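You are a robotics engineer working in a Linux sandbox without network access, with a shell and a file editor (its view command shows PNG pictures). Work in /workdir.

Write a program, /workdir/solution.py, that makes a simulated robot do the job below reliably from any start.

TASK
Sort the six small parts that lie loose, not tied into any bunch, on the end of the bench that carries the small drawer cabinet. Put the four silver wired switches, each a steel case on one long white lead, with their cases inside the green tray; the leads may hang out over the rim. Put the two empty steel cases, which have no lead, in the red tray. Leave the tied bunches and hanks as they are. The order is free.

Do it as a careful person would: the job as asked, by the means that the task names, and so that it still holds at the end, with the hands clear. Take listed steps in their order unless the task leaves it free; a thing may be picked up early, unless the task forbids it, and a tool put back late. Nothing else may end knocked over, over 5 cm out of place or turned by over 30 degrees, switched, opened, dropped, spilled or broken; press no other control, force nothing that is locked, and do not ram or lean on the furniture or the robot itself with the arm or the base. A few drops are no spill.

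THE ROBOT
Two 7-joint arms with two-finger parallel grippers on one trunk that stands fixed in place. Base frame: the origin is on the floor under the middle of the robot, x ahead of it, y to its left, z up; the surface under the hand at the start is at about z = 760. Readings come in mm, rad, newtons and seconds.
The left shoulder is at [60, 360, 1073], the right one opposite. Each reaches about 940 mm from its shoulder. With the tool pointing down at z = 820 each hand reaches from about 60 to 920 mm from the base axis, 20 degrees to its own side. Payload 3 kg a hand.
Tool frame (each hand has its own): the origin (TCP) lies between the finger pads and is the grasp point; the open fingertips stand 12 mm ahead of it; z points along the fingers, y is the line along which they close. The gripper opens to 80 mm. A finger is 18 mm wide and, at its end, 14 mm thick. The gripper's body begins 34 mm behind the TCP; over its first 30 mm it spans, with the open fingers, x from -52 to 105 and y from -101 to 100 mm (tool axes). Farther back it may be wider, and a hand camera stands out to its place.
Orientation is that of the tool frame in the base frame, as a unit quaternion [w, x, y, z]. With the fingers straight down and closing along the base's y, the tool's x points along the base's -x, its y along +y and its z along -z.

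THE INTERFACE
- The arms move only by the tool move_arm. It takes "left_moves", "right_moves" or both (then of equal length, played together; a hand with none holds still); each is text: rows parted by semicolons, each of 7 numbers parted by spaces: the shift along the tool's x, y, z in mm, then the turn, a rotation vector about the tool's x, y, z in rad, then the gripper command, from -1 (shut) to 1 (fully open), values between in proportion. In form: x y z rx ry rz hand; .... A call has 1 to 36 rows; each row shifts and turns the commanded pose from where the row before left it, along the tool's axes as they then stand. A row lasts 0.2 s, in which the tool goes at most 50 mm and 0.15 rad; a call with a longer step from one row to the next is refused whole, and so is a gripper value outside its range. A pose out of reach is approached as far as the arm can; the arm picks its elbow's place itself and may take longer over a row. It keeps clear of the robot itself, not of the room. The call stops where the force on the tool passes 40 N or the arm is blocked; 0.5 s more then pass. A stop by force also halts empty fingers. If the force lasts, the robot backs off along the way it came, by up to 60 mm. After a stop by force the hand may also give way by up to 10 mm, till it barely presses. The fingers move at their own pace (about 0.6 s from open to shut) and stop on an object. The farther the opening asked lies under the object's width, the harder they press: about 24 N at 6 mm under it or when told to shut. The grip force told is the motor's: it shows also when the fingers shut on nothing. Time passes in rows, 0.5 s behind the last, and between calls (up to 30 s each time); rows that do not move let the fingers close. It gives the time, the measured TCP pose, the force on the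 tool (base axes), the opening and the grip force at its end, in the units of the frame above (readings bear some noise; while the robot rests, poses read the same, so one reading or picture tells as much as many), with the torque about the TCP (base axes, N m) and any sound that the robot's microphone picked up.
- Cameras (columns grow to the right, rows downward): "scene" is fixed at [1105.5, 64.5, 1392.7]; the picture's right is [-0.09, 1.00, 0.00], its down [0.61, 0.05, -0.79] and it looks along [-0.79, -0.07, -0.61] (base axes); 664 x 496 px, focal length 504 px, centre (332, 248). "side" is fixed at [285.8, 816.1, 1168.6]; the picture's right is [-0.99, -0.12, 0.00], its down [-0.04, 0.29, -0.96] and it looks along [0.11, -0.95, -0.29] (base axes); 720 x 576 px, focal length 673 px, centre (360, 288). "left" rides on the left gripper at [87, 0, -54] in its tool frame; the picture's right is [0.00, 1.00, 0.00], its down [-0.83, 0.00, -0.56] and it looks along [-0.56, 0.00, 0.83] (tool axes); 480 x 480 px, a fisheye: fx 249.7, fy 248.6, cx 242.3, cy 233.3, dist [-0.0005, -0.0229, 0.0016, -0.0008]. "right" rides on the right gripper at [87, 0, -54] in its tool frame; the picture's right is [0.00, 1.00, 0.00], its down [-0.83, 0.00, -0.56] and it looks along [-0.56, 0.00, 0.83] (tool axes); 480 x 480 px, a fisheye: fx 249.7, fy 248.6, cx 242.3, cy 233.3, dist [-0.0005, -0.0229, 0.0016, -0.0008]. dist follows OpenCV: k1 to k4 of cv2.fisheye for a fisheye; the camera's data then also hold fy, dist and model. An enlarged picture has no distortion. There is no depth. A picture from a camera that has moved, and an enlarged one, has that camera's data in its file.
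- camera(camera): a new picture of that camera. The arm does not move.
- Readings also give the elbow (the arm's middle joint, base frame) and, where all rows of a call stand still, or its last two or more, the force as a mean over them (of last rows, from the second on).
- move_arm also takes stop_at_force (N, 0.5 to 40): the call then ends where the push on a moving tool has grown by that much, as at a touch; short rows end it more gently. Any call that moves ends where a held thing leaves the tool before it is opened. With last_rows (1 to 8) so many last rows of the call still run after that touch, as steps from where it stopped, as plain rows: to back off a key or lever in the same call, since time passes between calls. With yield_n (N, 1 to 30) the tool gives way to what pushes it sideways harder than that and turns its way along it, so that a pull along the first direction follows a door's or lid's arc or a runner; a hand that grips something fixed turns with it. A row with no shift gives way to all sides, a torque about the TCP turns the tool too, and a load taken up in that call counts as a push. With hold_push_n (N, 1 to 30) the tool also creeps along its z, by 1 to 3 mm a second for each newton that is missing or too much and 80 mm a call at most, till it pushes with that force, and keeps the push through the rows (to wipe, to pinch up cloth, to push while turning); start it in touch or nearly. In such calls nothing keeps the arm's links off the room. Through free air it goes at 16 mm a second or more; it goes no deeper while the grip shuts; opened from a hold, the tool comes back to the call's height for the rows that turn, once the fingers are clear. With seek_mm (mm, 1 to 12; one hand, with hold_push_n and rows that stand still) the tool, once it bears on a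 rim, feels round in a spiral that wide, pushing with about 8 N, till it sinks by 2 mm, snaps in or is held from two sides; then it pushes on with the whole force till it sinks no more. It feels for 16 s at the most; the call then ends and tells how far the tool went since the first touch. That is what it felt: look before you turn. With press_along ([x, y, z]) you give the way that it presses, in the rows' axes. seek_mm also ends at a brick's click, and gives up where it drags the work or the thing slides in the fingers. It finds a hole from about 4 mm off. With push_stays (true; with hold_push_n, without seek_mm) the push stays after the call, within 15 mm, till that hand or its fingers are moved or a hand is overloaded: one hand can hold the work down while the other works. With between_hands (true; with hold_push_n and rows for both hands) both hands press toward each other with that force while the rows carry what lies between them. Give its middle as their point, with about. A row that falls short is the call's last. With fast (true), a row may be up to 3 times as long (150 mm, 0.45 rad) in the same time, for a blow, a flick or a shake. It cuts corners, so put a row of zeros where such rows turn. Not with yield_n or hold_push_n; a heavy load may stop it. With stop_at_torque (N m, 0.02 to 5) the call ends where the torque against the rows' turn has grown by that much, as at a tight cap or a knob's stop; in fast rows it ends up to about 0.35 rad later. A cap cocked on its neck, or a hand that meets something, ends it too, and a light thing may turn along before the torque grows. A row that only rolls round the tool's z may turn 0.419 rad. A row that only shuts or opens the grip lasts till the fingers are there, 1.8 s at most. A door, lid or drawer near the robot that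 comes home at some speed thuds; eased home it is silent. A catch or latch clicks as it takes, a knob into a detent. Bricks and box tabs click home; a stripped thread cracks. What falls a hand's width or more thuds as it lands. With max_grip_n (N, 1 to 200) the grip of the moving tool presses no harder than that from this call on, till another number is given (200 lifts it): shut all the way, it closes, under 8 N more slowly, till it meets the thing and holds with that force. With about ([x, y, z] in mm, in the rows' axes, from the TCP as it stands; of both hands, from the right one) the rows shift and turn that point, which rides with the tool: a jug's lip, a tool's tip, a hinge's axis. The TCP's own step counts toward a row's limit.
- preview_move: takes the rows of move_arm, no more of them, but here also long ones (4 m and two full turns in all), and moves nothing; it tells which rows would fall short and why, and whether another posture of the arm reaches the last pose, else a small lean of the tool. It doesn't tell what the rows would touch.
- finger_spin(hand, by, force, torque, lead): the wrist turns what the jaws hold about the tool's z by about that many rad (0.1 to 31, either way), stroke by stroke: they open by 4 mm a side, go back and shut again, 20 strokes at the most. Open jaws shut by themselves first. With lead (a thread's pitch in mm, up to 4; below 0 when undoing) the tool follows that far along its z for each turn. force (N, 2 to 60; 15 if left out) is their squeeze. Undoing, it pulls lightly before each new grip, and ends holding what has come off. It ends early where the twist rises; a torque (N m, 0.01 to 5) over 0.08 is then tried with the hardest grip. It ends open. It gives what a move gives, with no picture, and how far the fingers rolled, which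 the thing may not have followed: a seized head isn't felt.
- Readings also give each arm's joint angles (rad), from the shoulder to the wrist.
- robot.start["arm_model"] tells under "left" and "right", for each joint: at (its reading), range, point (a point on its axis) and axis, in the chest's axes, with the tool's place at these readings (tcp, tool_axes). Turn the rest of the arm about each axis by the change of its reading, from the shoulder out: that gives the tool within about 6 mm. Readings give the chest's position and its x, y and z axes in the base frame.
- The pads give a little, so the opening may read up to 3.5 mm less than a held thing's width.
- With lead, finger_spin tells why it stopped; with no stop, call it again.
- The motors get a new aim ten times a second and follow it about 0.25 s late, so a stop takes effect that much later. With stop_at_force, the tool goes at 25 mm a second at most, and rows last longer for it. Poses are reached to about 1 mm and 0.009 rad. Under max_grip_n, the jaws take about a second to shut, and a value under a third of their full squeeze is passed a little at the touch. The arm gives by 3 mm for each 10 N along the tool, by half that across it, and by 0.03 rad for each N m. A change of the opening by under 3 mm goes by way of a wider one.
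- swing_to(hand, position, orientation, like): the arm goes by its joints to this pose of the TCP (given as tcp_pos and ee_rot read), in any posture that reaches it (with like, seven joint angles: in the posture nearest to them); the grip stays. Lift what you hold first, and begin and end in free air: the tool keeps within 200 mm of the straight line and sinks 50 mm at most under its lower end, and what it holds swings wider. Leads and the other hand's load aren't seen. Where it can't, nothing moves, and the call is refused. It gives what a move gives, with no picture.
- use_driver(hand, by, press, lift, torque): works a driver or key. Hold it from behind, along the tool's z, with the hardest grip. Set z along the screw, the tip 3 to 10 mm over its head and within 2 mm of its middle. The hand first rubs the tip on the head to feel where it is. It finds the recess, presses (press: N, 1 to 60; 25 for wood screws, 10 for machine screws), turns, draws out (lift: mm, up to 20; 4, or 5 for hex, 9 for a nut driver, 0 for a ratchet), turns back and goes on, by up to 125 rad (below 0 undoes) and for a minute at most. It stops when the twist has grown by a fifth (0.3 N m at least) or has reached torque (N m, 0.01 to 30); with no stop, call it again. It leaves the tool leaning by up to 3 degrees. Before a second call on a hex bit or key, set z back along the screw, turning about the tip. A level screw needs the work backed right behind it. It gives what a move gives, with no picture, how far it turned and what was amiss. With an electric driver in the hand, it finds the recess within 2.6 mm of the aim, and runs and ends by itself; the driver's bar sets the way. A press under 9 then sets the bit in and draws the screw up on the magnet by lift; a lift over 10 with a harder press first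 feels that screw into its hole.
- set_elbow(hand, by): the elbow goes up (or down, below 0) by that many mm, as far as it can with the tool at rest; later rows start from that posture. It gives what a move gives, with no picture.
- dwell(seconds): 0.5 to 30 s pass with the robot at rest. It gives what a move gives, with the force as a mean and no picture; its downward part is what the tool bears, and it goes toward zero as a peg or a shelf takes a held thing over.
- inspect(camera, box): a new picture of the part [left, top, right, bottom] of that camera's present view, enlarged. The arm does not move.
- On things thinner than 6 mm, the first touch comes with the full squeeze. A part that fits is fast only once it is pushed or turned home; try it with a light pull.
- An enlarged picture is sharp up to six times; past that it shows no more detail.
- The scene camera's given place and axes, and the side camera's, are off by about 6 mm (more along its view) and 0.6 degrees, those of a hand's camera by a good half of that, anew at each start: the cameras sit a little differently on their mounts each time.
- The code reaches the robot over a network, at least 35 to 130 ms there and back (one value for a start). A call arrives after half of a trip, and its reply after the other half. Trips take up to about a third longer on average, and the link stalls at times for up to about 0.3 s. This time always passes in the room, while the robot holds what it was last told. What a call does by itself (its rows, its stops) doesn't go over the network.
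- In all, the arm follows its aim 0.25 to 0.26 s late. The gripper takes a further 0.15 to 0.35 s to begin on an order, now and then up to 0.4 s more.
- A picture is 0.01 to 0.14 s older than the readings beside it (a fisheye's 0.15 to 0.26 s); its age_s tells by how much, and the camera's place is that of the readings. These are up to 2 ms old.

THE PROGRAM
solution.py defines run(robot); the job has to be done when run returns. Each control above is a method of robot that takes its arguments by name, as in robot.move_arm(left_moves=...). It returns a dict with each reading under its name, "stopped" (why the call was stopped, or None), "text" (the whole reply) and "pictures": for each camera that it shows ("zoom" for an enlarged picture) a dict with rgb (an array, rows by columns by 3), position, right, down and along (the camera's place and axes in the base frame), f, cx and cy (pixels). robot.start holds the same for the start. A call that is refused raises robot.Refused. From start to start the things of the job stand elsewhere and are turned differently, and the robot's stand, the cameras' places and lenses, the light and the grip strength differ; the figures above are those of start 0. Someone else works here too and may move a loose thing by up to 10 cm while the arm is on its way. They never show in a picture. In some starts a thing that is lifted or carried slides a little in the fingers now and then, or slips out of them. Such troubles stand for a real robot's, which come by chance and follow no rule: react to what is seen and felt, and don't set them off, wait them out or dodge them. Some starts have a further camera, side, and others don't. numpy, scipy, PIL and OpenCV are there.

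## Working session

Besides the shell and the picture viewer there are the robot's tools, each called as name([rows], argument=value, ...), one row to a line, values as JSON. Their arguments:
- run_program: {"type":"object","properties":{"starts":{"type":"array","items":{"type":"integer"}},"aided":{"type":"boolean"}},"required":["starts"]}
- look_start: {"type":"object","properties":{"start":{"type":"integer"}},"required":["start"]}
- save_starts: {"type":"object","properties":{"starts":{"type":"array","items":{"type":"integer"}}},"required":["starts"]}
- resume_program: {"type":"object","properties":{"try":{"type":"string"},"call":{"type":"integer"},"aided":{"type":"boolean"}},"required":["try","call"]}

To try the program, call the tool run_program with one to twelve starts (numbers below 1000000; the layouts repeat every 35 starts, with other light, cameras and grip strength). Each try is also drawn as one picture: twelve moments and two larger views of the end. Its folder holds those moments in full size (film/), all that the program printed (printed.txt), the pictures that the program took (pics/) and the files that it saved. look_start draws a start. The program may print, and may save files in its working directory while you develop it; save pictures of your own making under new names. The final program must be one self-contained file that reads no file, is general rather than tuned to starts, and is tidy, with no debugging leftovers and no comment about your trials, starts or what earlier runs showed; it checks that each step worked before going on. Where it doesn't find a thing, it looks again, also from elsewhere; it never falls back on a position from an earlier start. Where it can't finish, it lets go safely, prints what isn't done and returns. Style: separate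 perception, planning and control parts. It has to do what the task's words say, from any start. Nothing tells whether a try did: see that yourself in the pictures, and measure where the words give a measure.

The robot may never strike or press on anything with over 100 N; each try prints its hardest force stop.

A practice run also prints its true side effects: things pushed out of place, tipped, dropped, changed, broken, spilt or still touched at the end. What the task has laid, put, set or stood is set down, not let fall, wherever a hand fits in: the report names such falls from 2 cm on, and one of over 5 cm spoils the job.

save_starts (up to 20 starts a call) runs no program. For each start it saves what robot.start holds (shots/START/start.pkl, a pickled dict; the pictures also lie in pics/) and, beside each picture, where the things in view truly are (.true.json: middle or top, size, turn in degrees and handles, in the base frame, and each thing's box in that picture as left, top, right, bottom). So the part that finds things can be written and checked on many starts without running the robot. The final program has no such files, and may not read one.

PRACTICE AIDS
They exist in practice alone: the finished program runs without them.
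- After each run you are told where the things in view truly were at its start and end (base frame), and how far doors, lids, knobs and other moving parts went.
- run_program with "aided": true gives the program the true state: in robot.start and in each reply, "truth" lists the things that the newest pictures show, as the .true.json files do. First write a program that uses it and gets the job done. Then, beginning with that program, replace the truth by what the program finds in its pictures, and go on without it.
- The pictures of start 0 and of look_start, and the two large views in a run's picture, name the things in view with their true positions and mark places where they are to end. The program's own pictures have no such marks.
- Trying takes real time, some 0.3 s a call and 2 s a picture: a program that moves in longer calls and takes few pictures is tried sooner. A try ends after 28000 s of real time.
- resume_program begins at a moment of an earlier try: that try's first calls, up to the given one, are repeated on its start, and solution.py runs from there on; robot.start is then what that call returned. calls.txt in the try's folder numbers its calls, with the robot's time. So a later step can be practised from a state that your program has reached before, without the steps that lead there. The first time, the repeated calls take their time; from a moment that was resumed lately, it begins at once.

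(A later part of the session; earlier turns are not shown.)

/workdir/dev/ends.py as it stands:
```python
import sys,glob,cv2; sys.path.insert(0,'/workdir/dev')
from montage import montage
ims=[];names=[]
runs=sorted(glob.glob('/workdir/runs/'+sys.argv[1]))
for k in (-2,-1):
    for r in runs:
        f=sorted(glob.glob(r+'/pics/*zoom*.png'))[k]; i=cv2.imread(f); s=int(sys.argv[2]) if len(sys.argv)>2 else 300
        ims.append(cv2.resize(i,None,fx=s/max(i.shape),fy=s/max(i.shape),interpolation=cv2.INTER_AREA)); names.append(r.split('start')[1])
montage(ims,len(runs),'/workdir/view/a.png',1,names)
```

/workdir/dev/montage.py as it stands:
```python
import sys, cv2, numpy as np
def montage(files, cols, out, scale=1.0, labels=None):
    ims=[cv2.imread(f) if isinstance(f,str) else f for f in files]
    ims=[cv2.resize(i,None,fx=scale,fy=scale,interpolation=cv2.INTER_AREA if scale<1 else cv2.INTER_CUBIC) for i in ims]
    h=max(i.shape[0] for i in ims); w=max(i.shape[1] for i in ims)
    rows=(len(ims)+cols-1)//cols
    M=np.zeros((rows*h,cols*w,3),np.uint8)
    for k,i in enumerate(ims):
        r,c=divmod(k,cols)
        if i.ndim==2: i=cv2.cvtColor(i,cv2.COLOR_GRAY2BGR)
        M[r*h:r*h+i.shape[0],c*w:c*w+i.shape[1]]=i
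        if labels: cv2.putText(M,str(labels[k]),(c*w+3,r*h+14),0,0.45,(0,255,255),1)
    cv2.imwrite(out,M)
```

View /workdir/view/a.png

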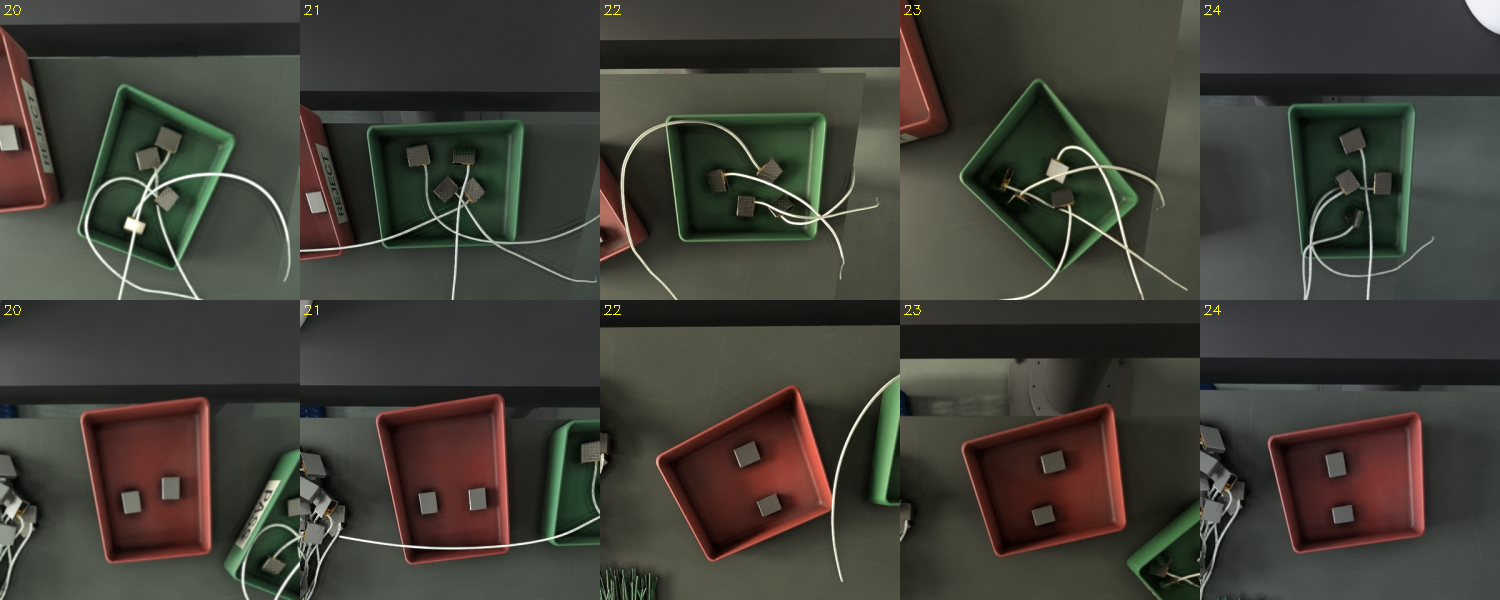

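run_program(starts=[25,26,27,28,29])

```text
start 25: the program ran to its end; ended at 382 s after 250 calls; force stops 0; side effects: none; picture: runs/026_start25/film.png
truly, at the start (base frame, mm): steel case middle [659.0, -218.0, 764.0], turned -12.0 degrees; red parts tray top [320.0, -134.0, 763.0], turned 40.0 degrees; steel case middle [487.0, -153.0, 764.0], turned 22.0 degrees; wired switch middle [525.0, 5.0, 764.0], turned -117.0 degrees; green parts tray top [354.0, 57.0, 763.0], turned 10.0 degrees; wired switch middle [529.0, 98.0, 764.0], turned 64.0 degrees; wired switch middle [504.0, -42.0, 764.0], turned -12.0 degrees; wired switch middle [577.0, -34.0, 764.0], turned -90.0 degrees; long switch bunch middle [607.0, -392.0, 780.0], turned -90.0 degrees; long switch bunch middle [599.0, -499.0, 779.0], turned -90.0 degrees; switch lead middle [575.0, -147.0, 767.0]; long switch bunch middle [704.0, -458.0, 786.0], turned -90.0 degrees; switch lead middle [747.0, -25.0, 777.0]; thin green wire hank middle [721.0, -337.0, 772.0], turned -90.0 degrees; parts tray middle [320.0, -134.0, 780.0], turned 40.0 degrees; long switch bunch middle [574.0, -582.0, 777.0], turned -90.0 degrees
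truly, at the end (base frame, mm): steel case middle [346.0, -147.0, 768.0], turned 41.0 degrees; red parts tray top [320.0, -134.0, 763.0], turned 40.0 degrees; steel case middle [372.0, -139.0, 768.0], turned -88.0 degrees; wired switch middle [306.0, 48.0, 768.0], turned -82.0 degrees; green parts tray top [354.0, 57.0, 763.0], turned 10.0 degrees; wired switch middle [365.0, 66.0, 772.0], turned 92.0 degrees; wired switch middle [397.0, 58.0, 769.0], turned 109.0 degrees; wired switch middle [338.0, 43.0, 774.0], turned -73.0 degrees; switch lead middle [393.0, -50.0, 778.0]; switch lead middle [440.0, -42.0, 780.0]; parts tray middle [320.0, -134.0, 780.0], turned 40.0 degrees; green cord middle [417.0, -720.0, 810.0]; long switch bunch middle [574.0, -582.0, 777.0], turned -90.0 degrees; long switch bunch middle [599.0, -499.0, 779.0], turned -90.0 degrees; white sleeve bunch middle [439.0, -746.0, 817.0], turned -76.0 degrees; parts tray middle [354.0, 57.0, 780.0], turned 10.0 degrees
Done: 4 of 4 wired switches were set down in the green tray; the last look made out 4 of them.
Done: 2 of 2 empty cases were set down in the red tray; the last look made out 2 of them.

start 26: the program ran to its end; ended at 439 s after 273 calls; force stops 0; side effects: none; picture: runs/026_start26/film.png
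truly, at the start (base frame, mm): steel case middle [789.0, -16.0, 764.0], turned -29.0 degrees; red parts tray top [283.0, -62.0, 763.0], turned -59.0 degrees; steel case middle [401.0, -131.0, 764.0], turned 131.0 degrees; wired switch middle [575.0, 17.0, 764.0], turned 123.0 degrees; green parts tray top [271.0, 176.0, 763.0], turned -111.0 degrees; wired switch middle [431.0, 81.0, 764.0], turned 22.0 degrees; wired switch middle [499.0, -56.0, 764.0], turned -79.0 degrees; wired switch middle [539.0, 186.0, 764.0], turned 79.0 degrees; switch lead middle [567.0, -176.0, 769.0]; switch lead middle [530.0, -144.0, 769.0]; switch lead middle [370.0, 207.0, 797.0]; thin green wire hank middle [721.0, -288.0, 772.0], turned -90.0 degrees; long switch bunch middle [607.0, -343.0, 780.0], turned -90.0 degrees; long switch bunch middle [704.0, -408.0, 786.0], turned -90.0 degrees; parts tray middle [271.0, 176.0, 780.0], turned -111.0 degrees; long switch bunch middle [599.0, -449.0, 779.0], turned -90.0 degrees
truly, at the end (base frame, mm): steel case middle [269.0, -86.0, 768.0], turned 121.0 degrees; red parts tray top [283.0, -62.0, 763.0], turned -59.0 degrees; steel case middle [303.0, -58.0, 768.0], turned -152.0 degrees; wired switch middle [241.0, 206.0, 773.0], turned -115.0 degrees; green parts tray top [271.0, 176.0, 763.0], turned -111.0 degrees; wired switch middle [282.0, 210.0, 771.0], turned 142.0 degrees; wired switch middle [247.0, 145.0, 770.0], turned -7.0 degrees; wired switch middle [254.0, 177.0, 769.0], turned -97.0 degrees; green cord middle [417.0, -670.0, 810.0]; parts tray middle [283.0, -62.0, 780.0], turned -59.0 degrees; white sleeve bunch middle [439.0, -696.0, 817.0], turned -76.0 degrees; long switch bunch middle [574.0, -532.0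, 777.0], turned -90.0 degrees; long switch bunch middle [599.0, -449.0, 779.0], turned -90.0 degrees; green cord middle [530.0, -640.0, 777.0]; long switch bunch middle [590.0, -642.0, 781.0], turned -90.0 degrees; switch lead middle [425.0, 168.0, 778.0]
truly, parts that move: second right small parts cabinet drawer slides from 0 (shut) to 125 (open) mm: 0 at the start, 0 to 0 on the way, 0 at the end; second third small parts cabinet drawer slides from 0 (shut) to 125 (open) mm: 0 at the start, 0 to 0 on the way, 0 at the end; third right small parts cabinet drawer slides from 0 (shut) to 125 (open) mm: 0 at the start, 0 to 0 on the way, 0 at the end; third third small parts cabinet drawer slides from 0 (shut) to 125 (open) mm: 0 at the start, 0 to 0 on the way, 0 at the end; bottom right small parts cabinet drawer slides from 0 (shut) to 125 (open) mm: 0 at the start, 0 to 0 on the way, 0 at the end; bottom third small parts cabinet drawer slides from 0 (shut) to 125 (open) mm: 0 at the start, 0 to 0 on the way, 0 at the end; third second small parts cabinet drawer slides from 0 (shut) to 125 (open) mm: 0 at the start, 0 to 0 on the way, 0 at the end; bottom second small parts cabinet drawer slides from 0 (shut) to 125 (open) mm: 0 at the start, 0 to 0 on the way, 0 at the end
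Done: 4 of 4 wired switches were set down in the green tray; the last look made out 4 of them.
Done: 2 of 2 empty cases were set down in the red tray; the last look made out 2 of them.

start 27: the program ran to its end; ended at 514 s after 343 calls; force stops 0; side effects: none; picture: runs/026_start27/film.png
truly, at the start (base frame, mm): steel case middle [421.0, 14.0, 764.0], turned 3.0 degrees; red parts tray top [306.0, -55.0, 763.0], turned 111.0 degrees; steel case middle [645.0, 30.0, 764.0], turned -7.0 degrees; wired switch middle [415.0, 125.0, 764.0], turned -173.0 degrees; green parts tray top [267.0, 140.0, 763.0], turned -1.0 degrees; wired switch middle [542.0, 156.0, 764.0], turned -43.0 degrees; wired switch middle [438.0, -35.0, 764.0], turned 164.0 degrees; wired switch middle [489.0, -32.0, 766.0], turned 143.0 degrees; switch lead middle [470.0, -213.0, 772.0]; switch lead middle [436.0, -59.0, 767.0]; switch lead middle [394.0, -179.0, 782.0]; switch lead middle [608.0, 65.0, 762.0]; thin green wire hank middle [721.0, -288.0, 772.0], turned -90.0 degrees; long switch bunch middle [607.0, -343.0, 780.0], turned -90.0 degrees; parts tray middle [306.0, -55.0, 780.0], turned 111.0 degrees; parts tray middle [267.0, 140.0, 780.0], turned -1.0 degrees
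truly, at the end (base frame, mm): steel case middle [332.0, -55.0, 768.0], turned 112.0 degrees; red parts tray top [306.0, -55.0, 763.0], turned 111.0 degrees; steel case middle [275.0, -57.0, 768.0], turned 111.0 degrees; wired switch middle [208.0, 114.0, 769.0], turned -79.0 degrees; green parts tray top [267.0, 142.0, 763.0], turned -2.0 degrees; wired switch middle [291.0, 126.0, 771.0], turned 63.0 degrees; wired switch middle [282.0, 170.0, 774.0], turned -176.0 degrees; wired switch middle [222.0, 134.0, 777.0], turned 49.0 degrees; switch lead middle [387.0, 25.0, 787.0]; green cord middle [417.0, -670.0, 810.0]; parts tray middle [306.0, -55.0, 780.0], turned 111.0 degrees; white sleeve bunch middle [439.0, -696.0, 817.0], turned -76.0 degrees; long switch bunch middle [574.0, -532.0, 777.0], turned -90.0 degrees; long switch bunch middle [599.0, -449.0, 779.0], turned -90.0 degrees; green cord middle [530.0, -640.0, 777.0]; switch lead middle [386.0, 145.0, 781.0]
truly, parts that move: third second small parts cabinet drawer slides from 0 (shut) to 125 (open) mm: 0 at the start, 0 to 0 on the way, 0 at the end; second second small parts cabinet drawer slides from 0 (shut) to 125 (open) mm: 0 at the start, 0 to 0 on the way, 0 at the end; bottom third small parts cabinet drawer slides from 0 (shut) to 125 (open) mm: 0 at the start, 0 to 0 on the way, 0 at the end
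Looking again: no part lies where one was seen.
Done: 4 of 4 wired switches were set down in the green tray; the last look made out 2 of them.
Done: 2 of 2 empty cases were set down in the red tray; the last look made out 2 of them.

start 28: the program ran to its end; ended at 420 s after 286 calls; force stops 0; side effects: none; picture: runs/026_start28/film.png
truly, at the start (base frame, mm): steel case middle [495.0, -149.0, 764.0], turned 176.0 degrees; red parts tray top [350.0, -100.0, 763.0], turned -90.0 degrees; steel case middle [642.0, -19.0, 764.0], turned 134.0 degrees; wired switch middle [491.0, 59.0, 764.0], turned -1.0 degrees; green parts tray top [368.0, 155.0, 763.0], turned -46.0 degrees; wired switch middle [628.0, 139.0, 764.0], turned 24.0 degrees; wired switch middle [345.0, 29.0, 764.0], turned 26.0 degrees; wired switch middle [530.0, -53.0, 765.0], turned 67.0 degrees; switch lead middle [549.0, 92.0, 762.0]; parts tray middle [368.0, 155.0, 780.0], turned -46.0 degrees; parts tray middle [350.0, -100.0, 780.0], turned -90.0 degrees; long switch bunch middle [657.0, -343.0, 780.0], turned -90.0 degrees; switch lead middle [518.0, -34.0, 763.0]; switch lead middle [366.0, 2.0, 773.0]; long switch bunch middle [649.0, -449.0, 779.0], turned -90.0 degrees; long switch bunch middle [754.0, -408.0, 786.0], turned -90.0 degrees
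truly, at the end (base frame, mm): steel case middle [326.0, -93.0, 768.0], turned -179.0 degrees; red parts tray top [350.0, -100.0, 763.0], turned -90.0 degrees; steel case middle [379.0, -104.0, 768.0], turned 91.0 degrees; wired switch middle [373.0, 194.0, 773.0], turned 73.0 degrees; green parts tray top [368.0, 155.0, 763.0], turned -46.0 degrees; wired switch middle [358.0, 163.0, 771.0], turned 153.0 degrees; wired switch middle [402.0, 166.0, 772.0], turned 127.0 degrees; wired switch middle [339.0, 193.0, 778.0], turned -89.0 degrees; parts tray middle [350.0, -100.0, 780.0], turned -90.0 degrees; green cord middle [467.0, -670.0, 810.0]; switch lead middle [421.0, 42.0, 787.0]; white sleeve bunch middle [489.0, -696.0, 817.0], turned -76.0 degrees; switch lead middle [476.0, 85.0, 779.0]; long switch bunch middle [624.0, -532.0, 777.0], turned -90.0 degrees; switch lead middle [445.0, 131.0, 778.0]; long switch bunch middle [640.0, -642.0, 781.0], turned -90.0 degrees
Done: 4 of 4 wired switches were set down in the green tray; the last look made out 3 of them.
Done: 2 of 2 empty cases were set down in the red tray; the last look made out 2 of them.

start 29: the program ran to its end; ended at 430 s after 266 calls; force stops 0; side effects: none; picture: runs/026_start29/film.png
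truly, at the start (base frame, mm): steel case middle [392.0, -66.0, 764.0], turned 147.0 degrees; red parts tray top [289.0, -20.0, 763.0], turned -100.0 degrees; steel case middle [358.0, -145.0, 764.0], turned -134.0 degrees; wired switch middle [525.0, 112.0, 764.0], turned -147.0 degrees; green parts tray top [284.0, 238.0, 763.0], turned -163.0 degrees; wired switch middle [519.0, 176.0, 764.0], turned -70.0 degrees; wired switch middle [425.0, 265.0, 764.0], turned 98.0 degrees; wired switch middle [388.0, -22.0, 765.0], turned -125.0 degrees; switch lead middle [535.0, -113.0, 779.0]; parts tray middle [289.0, -20.0, 780.0], turned -100.0 degrees; switch lead middle [536.0, -64.0, 770.0]; switch lead middle [413.0, 112.0, 763.0]; switch lead middle [573.0, 60.0, 762.0]; parts tray middle [284.0, 238.0, 780.0], turned -163.0 degrees; long switch bunch middle [607.0, -292.0, 780.0], turned -90.0 degrees
truly, at the end (base frame, mm): steel case middle [317.0, -12.0, 768.0], turned -98.0 degrees; red parts tray top [289.0, -20.0, 763.0], turned -100.0 degrees; steel case middle [263.0, -4.0, 768.0], turned -98.0 degrees; wired switch middle [288.0, 250.0, 772.0], turned -103.0 degrees; green parts tray top [281.0, 238.0, 763.0], turned -163.0 degrees; wired switch middle [267.0, 216.0, 772.0], turned -5.0 degrees; wired switch middle [262.0, 249.0, 768.0], turned -175.0 degrees; wired switch middle [217.0, 239.0, 777.0], turned 124.0 degrees; green cord middle [417.0, -620.0, 810.0]; white sleeve bunch middle [439.0, -646.0, 817.0], turned -76.0 degrees; parts tray middle [289.0, -20.0, 780.0], turned -100.0 degrees; switch lead middle [399.0, 124.0, 785.0]; long switch bunch middle [574.0, -482.0, 777.0], turned -90.0 degrees; green cord middle [530.0, -590.0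, 777.0]; long switch bunch middle [590.0, -592.0, 781.0], turned -90.0 degrees; long switch bunch middle [599.0, -399.0, 779.0], turned -90.0 degrees
Done: 4 of 4 wired switches were set down in the green tray; the last look made out 4 of them.
Done: 2 of 2 empty cases were set down in the red tray; the last look made out 2 of them.
```

```bash
cd /workdir && cmp solution.py dev/final_v2.py && echo same; cat dev/meas.py; python3 dev/ends.py '026*'; ls
```

```text
same
import sys, numpy as np
# lines: start | tray x y deg | x y z ; ...
for line in sys.stdin:
    if not line.strip(): continue
    name, tray, parts = line.split('|'); x, y, a = map(float, tray.split()); a = np.radians(a)
    P = np.array([list(map(float, p.split())) for p in parts.split(';')])
    d = P[:, :2] - [x, y]; u = np.abs(np.c_[d @ [np.cos(a), np.sin(a)], d @ [-np.sin(a), np.cos(a)]])
    print(name, 'least margin to inner floor edge %.0f mm, highest %.0f mm under rim' % (([68, 53] - u).min(), 800 - P[:, 2].max()))
build.sh
data
dev
pics
runs
shots
solution.py
src
start0
view
```

```bash
cd /workdir && python3 dev/meas.py <<'E'
25g|354 57 10|306 48 768;365 66 772;397 58 769;338 43 774
25r|320 -134 40|346 -147 768;372 -139 768
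26g|271 176 -111|241 206 773;282 210 771;247 145 770;254 177 769
26r|283 -62 -59|269 -86 768;303 -58 768
27g|267 142 -2|208 114 769;291 126 771;282 170 774;222 134 777
27r|306 -55 111|332 -55 768;275 -57 768
28g|368 155 -46|373 194 773;358 163 771;402 166 772;339 193 778
28r|350 -100 -90|326 -93 768;379 -104 768
29g|281 238 -163|288 250 772;267 216 772;262 249 768;217 239 777
29r|289 -20 -100|317 -12 768;263 -4 768
E
```

```text
25g least margin to inner floor edge 19 mm, highest 26 mm under rim
25r least margin to inner floor edge 16 mm, highest 32 mm under rim
26g least margin to inner floor edge 14 mm, highest 27 mm under rim
26r least margin to inner floor edge 29 mm, highest 32 mm under rim
27g least margin to inner floor edge 10 mm, highest 23 mm under rim
27r least margin to inner floor edge 23 mm, highest 32 mm under rim
28g least margin to inner floor edge 21 mm, highest 22 mm under rim
28r least margin to inner floor edge 24 mm, highest 32 mm under rim
29g least margin to inner floor edge 7 mm, highest 23 mm under rim
29r least margin to inner floor edge 25 mm, highest 32 mm under rim
```

View /workdir/view/a.png

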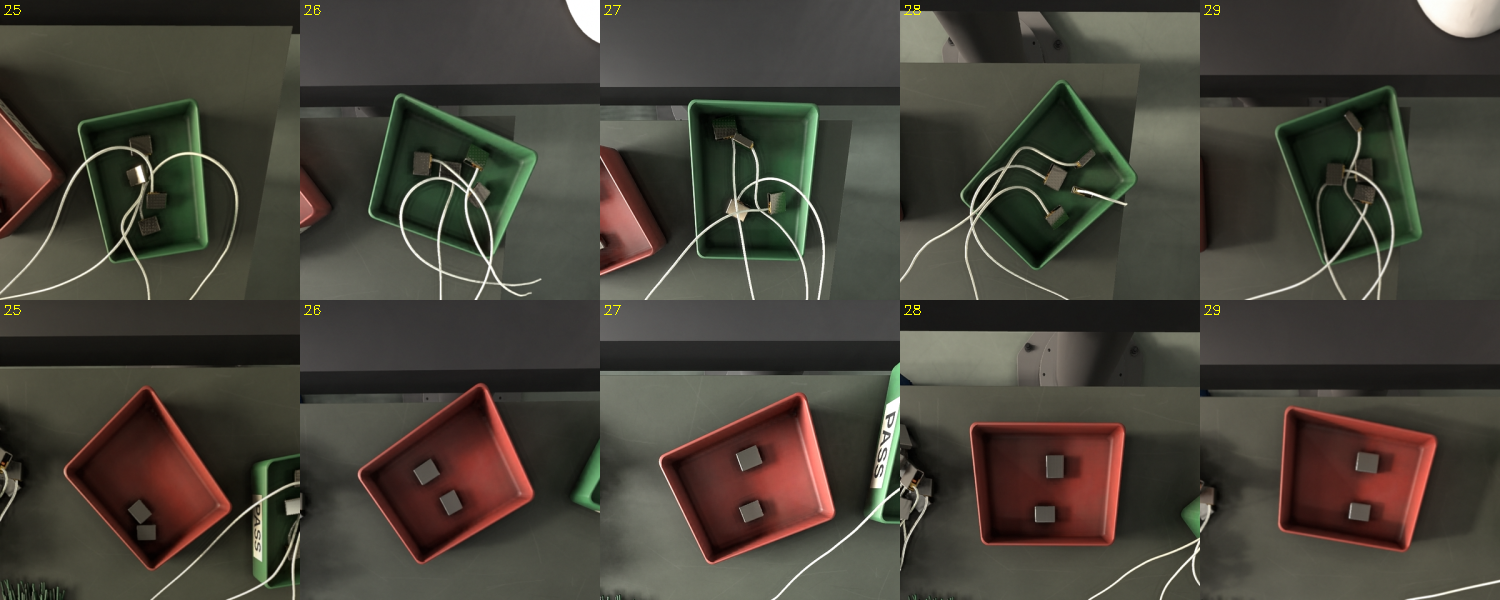

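run_program(starts=[30,31,32,33,34], aided=false)

```text
start 30: the program ran to its end; ended at 494 s after 322 calls; force stops 0; side effects: none; picture: runs/027_start30/film.png
truly, at the start (base frame, mm): steel case middle [596.0, -15.0, 764.0], turned -130.0 degrees; red parts tray top [337.0, -70.0, 763.0], turned -6.0 degrees; steel case middle [735.0, -87.0, 764.0], turned 72.0 degrees; wired switch middle [445.0, 20.0, 764.0], turned -82.0 degrees; green parts tray top [276.0, 122.0, 763.0], turned 84.0 degrees; wired switch middle [389.0, 192.0, 764.0], turned -135.0 degrees; wired switch middle [396.0, 114.0, 764.0], turned -29.0 degrees; wired switch middle [501.0, 81.0, 766.0], turned -88.0 degrees; switch lead middle [531.0, -73.0, 763.0]; parts tray middle [276.0, 122.0, 780.0], turned 84.0 degrees; switch lead middle [432.0, 24.0, 763.0]; switch lead middle [423.0, 17.0, 763.0]; long switch bunch middle [607.0, -343.0, 780.0], turned -90.0 degrees; switch lead middle [675.0, 98.0, 771.0]; parts tray middle [337.0, -70.0, 780.0], turned -6.0 degrees; thin green wire hank middle [721.0, -288.0, 772.0], turned -90.0 degrees
truly, at the end (base frame, mm): steel case middle [351.0, -45.0, 768.0], turned -95.0 degrees; red parts tray top [337.0, -70.0, 763.0], turned -6.0 degrees; steel case middle [322.0, -97.0, 768.0], turned -5.0 degrees; wired switch middle [276.0, 83.0, 768.0], turned 33.0 degrees; green parts tray top [276.0, 122.0, 763.0], turned 84.0 degrees; wired switch middle [245.0, 140.0, 781.0], turned -91.0 degrees; wired switch middle [288.0, 127.0, 771.0], turned 106.0 degrees; wired switch middle [262.0, 182.0, 777.0], turned 30.0 degrees; green cord middle [417.0, -670.0, 810.0]; switch lead middle [342.0, 22.0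, 793.0]; switch lead middle [390.0, 38.0, 783.0]; parts tray middle [337.0, -70.0, 780.0], turned -6.0 degrees; white sleeve bunch middle [439.0, -696.0, 817.0], turned -76.0 degrees; long switch bunch middle [574.0, -532.0, 777.0], turned -90.0 degrees; long switch bunch middle [599.0, -449.0, 779.0], turned -90.0 degrees; green cord middle [530.0, -640.0, 777.0]
truly, parts that move: third right small parts cabinet drawer slides from 0 (shut) to 125 (open) mm: 0 at the start, 0 to 0 on the way, 0 at the end; second right small parts cabinet drawer slides from 0 (shut) to 125 (open) mm: 0 at the start, 0 to 0 on the way, 0 at the end; bottom right small parts cabinet drawer slides from 0 (shut) to 125 (open) mm: 0 at the start, 0 to 0 on the way, 0 at the end; top right small parts cabinet drawer slides from 0 (shut) to 125 (open) mm: 0 at the start, 0 to 0 on the way, 0 at the end; third third small parts cabinet drawer slides from 0 (shut) to 125 (open) mm: 0 at the start, 0 to 0 on the way, 0 at the end; second third small parts cabinet drawer slides from 0 (shut) to 125 (open) mm: 0 at the start, 0 to 0 on the way, 0 at the end
Done: 4 of 4 wired switches were set down in the green tray; the last look made out 3 of them.
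Done: 2 of 2 empty cases were set down in the red tray; the last look made out 2 of them.

start 31: the program ran to its end; ended at 429 s after 294 calls; force stops 0; side effects: none; picture: runs/027_start31/film.png
truly, at the start (base frame, mm): steel case middle [445.0, -84.0, 764.0], turned -45.0 degrees; red parts tray top [276.0, -104.0, 763.0], turned -41.0 degrees; steel case middle [492.0, -66.0, 764.0], turned -100.0 degrees; wired switch middle [423.0, 195.0, 764.0], turned 65.0 degrees; green parts tray top [276.0, 109.0, 763.0], turned -50.0 degrees; wired switch middle [566.0, 165.0, 764.0], turned -139.0 degrees; wired switch middle [567.0, 119.0, 764.0], turned 70.0 degrees; wired switch middle [437.0, 152.0, 765.0], turned -63.0 degrees; switch lead middle [575.0, 238.0, 749.0]; switch lead middle [398.0, 87.0, 763.0]; thin green wire hank middle [721.0, -288.0, 772.0], turned -90.0 degrees; parts tray middle [276.0, 109.0, 780.0], turned -50.0 degrees; long switch bunch middle [607.0, -343.0, 780.0], turned -90.0 degrees; long switch bunch middle [704.0, -408.0, 786.0], turned -90.0 degrees; switch lead middle [499.0, 24.0, 763.0]; switch lead middle [578.0, -11.0, 763.0]
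truly, at the end (base frame, mm): steel case middle [294.0, -93.0, 768.0], turned -43.0 degrees; red parts tray top [276.0, -104.0, 763.0], turned -41.0 degrees; steel case middle [265.0, -121.0, 768.0], turned -42.0 degrees; wired switch middle [308.0, 120.0, 770.0], turned 109.0 degrees; green parts tray top [276.0, 108.0, 763.0], turned -51.0 degrees; wired switch middle [308.0, 75.0, 769.0], turned 46.0 degrees; wired switch middle [290.0, 121.0, 780.0], turned 143.0 degrees; wired switch middle [258.0, 110.0, 771.0], turned -44.0 degrees; green cord middle [417.0, -670.0, 810.0]; switch lead middle [358.0, 18.0, 785.0]; parts tray middle [276.0, -104.0, 780.0], turned -41.0 degrees; switch lead middle [363.0, 24.0, 781.0]; white sleeve bunch middle [439.0, -696.0, 817.0], turned -76.0 degrees; long switch bunch middle [574.0, -532.0, 777.0], turned -90.0 degrees; long switch bunch middle [599.0, -449.0, 779.0], turned -90.0 degrees; green cord middle [530.0, -640.0, 777.0]
Done: 4 of 4 wired switches were set down in the green tray; the last look made out 3 of them.
Done: 2 of 2 empty cases were set down in the red tray; the last look made out 2 of them.

start 32: the program ran to its end; ended at 439 s after 289 calls; force stops 0; side effects: none; picture: runs/027_start32/film.png
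truly, at the start (base frame, mm): steel case middle [444.0, -139.0, 764.0], turned 150.0 degrees; red parts tray top [300.0, -100.0, 763.0], turned -90.0 degrees; steel case middle [448.0, -82.0, 764.0], turned 18.0 degrees; wired switch middle [358.0, 19.0, 764.0], turned 137.0 degrees; green parts tray top [267.0, 182.0, 763.0], turned 27.0 degrees; wired switch middle [500.0, -12.0, 764.0], turned -10.0 degrees; wired switch middle [575.0, 16.0, 764.0], turned -115.0 degrees; wired switch middle [413.0, 98.0, 766.0], turned -176.0 degrees; long switch bunch middle [607.0, -343.0, 780.0], turned -90.0 degrees; switch lead middle [632.0, -134.0, 769.0]; thin green wire hank middle [721.0, -288.0, 772.0], turned -90.0 degrees; long switch bunch middle [704.0, -408.0, 786.0], turned -90.0 degrees; long switch bunch middle [599.0, -449.0, 779.0], turned -90.0 degrees; switch lead middle [398.0, -148.0, 767.0]; switch lead middle [436.0, -75.0, 778.0]; switch lead middle [516.0, -42.0, 762.0]
truly, at the end (base frame, mm): steel case middle [319.0, -109.0, 768.0], turned 177.0 degrees; red parts tray top [300.0, -100.0, 763.0], turned -90.0 degrees; steel case middle [280.0, -95.0, 768.0], turned -93.0 degrees; wired switch middle [227.0, 211.0, 768.0], turned -155.0 degrees; green parts tray top [267.0, 183.0, 763.0], turned 27.0 degrees; wired switch middle [305.0, 194.0, 773.0], turned 121.0 degrees; wired switch middle [222.0, 163.0, 770.0], turned -57.0 degrees; wired switch middle [249.0, 168.0, 768.0], turned -90.0 degrees; green cord middle [417.0, -670.0, 810.0]; parts tray middle [300.0, -100.0, 780.0], turned -90.0 degrees; white sleeve bunch middle [439.0, -696.0, 817.0], turned -76.0 degrees; long switch bunch middle [574.0, -532.0, 777.0], turned -90.0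 degrees; long switch bunch middle [599.0, -449.0, 779.0], turned -90.0 degrees; green cord middle [530.0, -640.0, 777.0]; long switch bunch middle [590.0, -642.0, 781.0], turned -90.0 degrees; switch lead middle [374.0, 129.0, 786.0]
Looking again: no part lies where one was seen.
Done: 4 of 4 wired switches were set down in the green tray; the last look made out 4 of them.
Done: 2 of 2 empty cases were set down in the red tray; the last look made out 2 of them.

start 33: the program ran to its end; ended at 440 s after 273 calls; force stops 0; side effects: none; picture: runs/027_start33/film.png
truly, at the start (base frame, mm): steel case middle [877.0, -207.0, 764.0], turned 128.0 degrees; red parts tray top [407.0, -149.0, 763.0], turned -7.0 degrees; steel case middle [750.0, -132.0, 764.0], turned -153.0 degrees; wired switch middle [590.0, 73.0, 764.0], turned 90.0 degrees; green parts tray top [347.0, 101.0, 763.0], turned 72.0 degrees; wired switch middle [569.0, -38.0, 764.0], turned 130.0 degrees; wired switch middle [453.0, -14.0, 764.0], turned -92.0 degrees; wired switch middle [563.0, 17.0, 767.0], turned -56.0 degrees; long switch bunch middle [657.0, -393.0, 780.0], turned -90.0 degrees; switch lead middle [536.0, -212.0, 768.0]; long switch bunch middle [649.0, -499.0, 779.0], turned -90.0 degrees; long switch bunch middle [754.0, -458.0, 786.0], turned -90.0 degrees; thin green wire hank middle [771.0, -338.0, 772.0], turned -90.0 degrees; switch lead middle [578.0, -126.0, 767.0]; long switch bunch middle [624.0, -582.0, 777.0], turned -90.0 degrees; parts tray middle [407.0, -149.0, 780.0], turned -7.0 degrees
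truly, at the end (base frame, mm): steel case middle [410.0, -172.0, 768.0], turned 85.0 degrees; red parts tray top [407.0, -149.0, 763.0], turned -7.0 degrees; steel case middle [415.0, -124.0, 768.0], turned 174.0 degrees; wired switch middle [332.0, 118.0, 772.0], turned 123.0 degrees; green parts tray top [347.0, 101.0, 763.0], turned 72.0 degrees; wired switch middle [298.0, 93.0, 770.0], turned -122.0 degrees; wired switch middle [330.0, 52.0, 769.0], turned -7.0 degrees; wired switch middle [360.0, 105.0, 777.0], turned -169.0 degrees; switch lead middle [454.0, -48.0, 785.0]; parts tray middle [407.0, -149.0, 780.0], turned -7.0 degrees; switch lead middle [429.0, -9.0, 784.0]; green cord middle [467.0, -720.0, 810.0]; long switch bunch middle [624.0, -582.0, 777.0], turned -90.0 degrees; white sleeve bunch middle [489.0, -746.0, 817.0], turned -76.0 degrees; long switch bunch middle [649.0, -499.0, 779.0], turned -90.0 degrees; switch lead middle [469.0, 120.0, 786.0]
truly, parts that move: second right small parts cabinet drawer slides from 0 (shut) to 125 (open) mm: 0 at the start, 0 to 0 on the way, 0 at the end; third right small parts cabinet drawer slides from 0 (shut) to 125 (open) mm: 0 at the start, 0 to 0 on the way, 0 at the end; top right small parts cabinet drawer slides from 0 (shut) to 125 (open) mm: 0 at the start, 0 to 0 on the way, 0 at the end; second third small parts cabinet drawer slides from 0 (shut) to 125 (open) mm: 0 at the start, 0 to 0 on the way, 0 at the end; top third small parts cabinet drawer slides from 0 (shut) to 125 (open) mm: 0 at the start, 0 to 0 on the way, 0 at the end; third third small parts cabinet drawer slides from 0 (shut) to 125 (open) mm: 0 at the start, 0 to 0 on the way, 0 at the end; bottom right small parts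 cabinet drawer slides from 0 (shut) to 125 (open) mm: 0 at the start, 0 to 0 on the way, 0 at the end; bottom third small parts cabinet drawer slides from 0 (shut) to 125 (open) mm: 0 at the start, 0 to 0 on the way, 0 at the end
Done: 4 of 4 wired switches were set down in the green tray; the last look made out 4 of them.
Done: 2 of 2 empty cases were set down in the red tray; the last look made out 2 of them.

start 34: the program ran to its end; ended at 458 s after 300 calls; force stops 0; side effects: none; picture: runs/027_start34/film.png
truly, at the start (base frame, mm): steel case middle [574.0, 25.0, 764.0], turned -113.0 degrees; red parts tray top [323.0, -88.0, 763.0], turned 83.0 degrees; steel case middle [727.0, 30.0, 764.0], turned -123.0 degrees; wired switch middle [459.0, 41.0, 764.0], turned -99.0 degrees; green parts tray top [346.0, 92.0, 763.0], turned -79.0 degrees; wired switch middle [580.0, 105.0, 764.0], turned -179.0 degrees; wired switch middle [610.0, 186.0, 764.0], turned 40.0 degrees; wired switch middle [545.0, -19.0, 765.0], turned -129.0 degrees; switch lead middle [550.0, -90.0, 767.0]; switch lead middle [575.0, -82.0, 768.0]; switch lead middle [684.0, -121.0, 773.0]; switch lead middle [517.0, 291.0, 675.0]; parts tray middle [346.0, 92.0, 780.0], turned -79.0 degrees; long switch bunch middle [657.0, -343.0, 780.0], turned -90.0 degrees; parts tray middle [323.0, -88.0, 780.0], turned 83.0 degrees; thin green wire hank middle [771.0, -288.0, 772.0], turned -90.0 degrees
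truly, at the end (base frame, mm): steel case middle [351.0, -79.0, 768.0], turned -97.0 degrees; red parts tray top [323.0, -88.0, 763.0], turned 83.0 degrees; steel case middle [295.0, -96.0, 768.0], turned -97.0 degrees; wired switch middle [357.0, 45.0, 770.0], turned 9.0 degrees; green parts tray top [346.0, 92.0, 763.0], turned -79.0 degrees; wired switch middle [332.0, 136.0, 770.0], turned -162.0 degrees; wired switch middle [300.0, 94.0, 769.0], turned -79.0 degrees; wired switch middle [329.0, 108.0, 775.0], turned -77.0 degrees; switch lead middle [390.0, -35.0, 789.0]; green cord middle [467.0, -670.0, 810.0]; parts tray middle [323.0, -88.0, 780.0], turned 83.0 degrees; white sleeve bunch middle [489.0, -696.0, 817.0], turned -76.0 degrees; long switch bunch middle [624.0, -532.0, 777.0], turned -90.0 degrees; parts tray middle [346.0, 92.0, 780.0], turned -79.0 degrees; switch lead middle [474.0, 148.0, 791.0]; long switch bunch middle [640.0, -642.0, 781.0], turned -90.0 degrees
truly, parts that move: second second small parts cabinet drawer slides from 0 (shut) to 125 (open) mm: 0 at the start, 0 to 0 on the way, 0 at the end; top second small parts cabinet drawer slides from 0 (shut) to 125 (open) mm: 0 at the start, 0 to 0 on the way, 0 at the end; second left small parts cabinet drawer slides from 0 (shut) to 125 (open) mm: 0 at the start, 0 to 0 on the way, 0 at the end; third second small parts cabinet drawer slides from 0 (shut) to 125 (open) mm: 0 at the start, 0 to 0 on the way, 0 at the end; third left small parts cabinet drawer slides from 0 (shut) to 125 (open) mm: 0 at the start, 0 to 0 on the way, 0 at the end; third third small parts cabinet drawer slides from 0 (shut) to 125 (open) mm: 0 at the start, 0 to 0 on the way, 0 at the end
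Looking again: no part lies where one was seen.
Looking again: no part lies where one was seen.
Looking again: no part lies where one was seen.
Done: 4 of 4 wired switches were set down in the green tray; the last look made out 4 of them.
Done: 2 of 2 empty cases were set down in the red tray; the last look made out 2 of them.
```

```bash
cd /workdir && python3 dev/meas.py <<'E'
30g|276 122 84|276 83 768;245 140 781;288 127 771;262 182 777
30r|337 -70 -6|351 -45 768;322 -97 768
31g|276 108 -51|308 120 770;308 75 769;290 121 780;258 110 771
31r|276 -104 -41|294 -93 768;265 -121 768
32g|267 183 27|227 211 768;305 194 773;222 163 770;249 168 768
32r|300 -100 -90|319 -109 768;280 -95 768
33g|347 101 72|332 118 772;298 93 770;330 52 769;360 105 777
33r|407 -149 -7|410 -172 768;415 -124 768
34g|346 92 -79|357 45 770;332 136 770;300 94 769;329 108 775
34r|323 -88 83|351 -79 768;295 -96 768
E
python3 dev/ends.py '027*'
```

```text
30g least margin to inner floor edge 10 mm, highest 19 mm under rim
30r least margin to inner floor edge 25 mm, highest 32 mm under rim
31g least margin to inner floor edge 21 mm, highest 20 mm under rim
31r least margin to inner floor edge 33 mm, highest 32 mm under rim
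32g least margin to inner floor edge 10 mm, highest 27 mm under rim
32r least margin to inner floor edge 33 mm, highest 32 mm under rim
33g least margin to inner floor edge 9 mm, highest 23 mm under rim
33r least margin to inner floor edge 27 mm, highest 32 mm under rim
34g least margin to inner floor edge 8 mm, highest 25 mm under rim
34r least margin to inner floor edge 26 mm, highest 32 mm under rim
```

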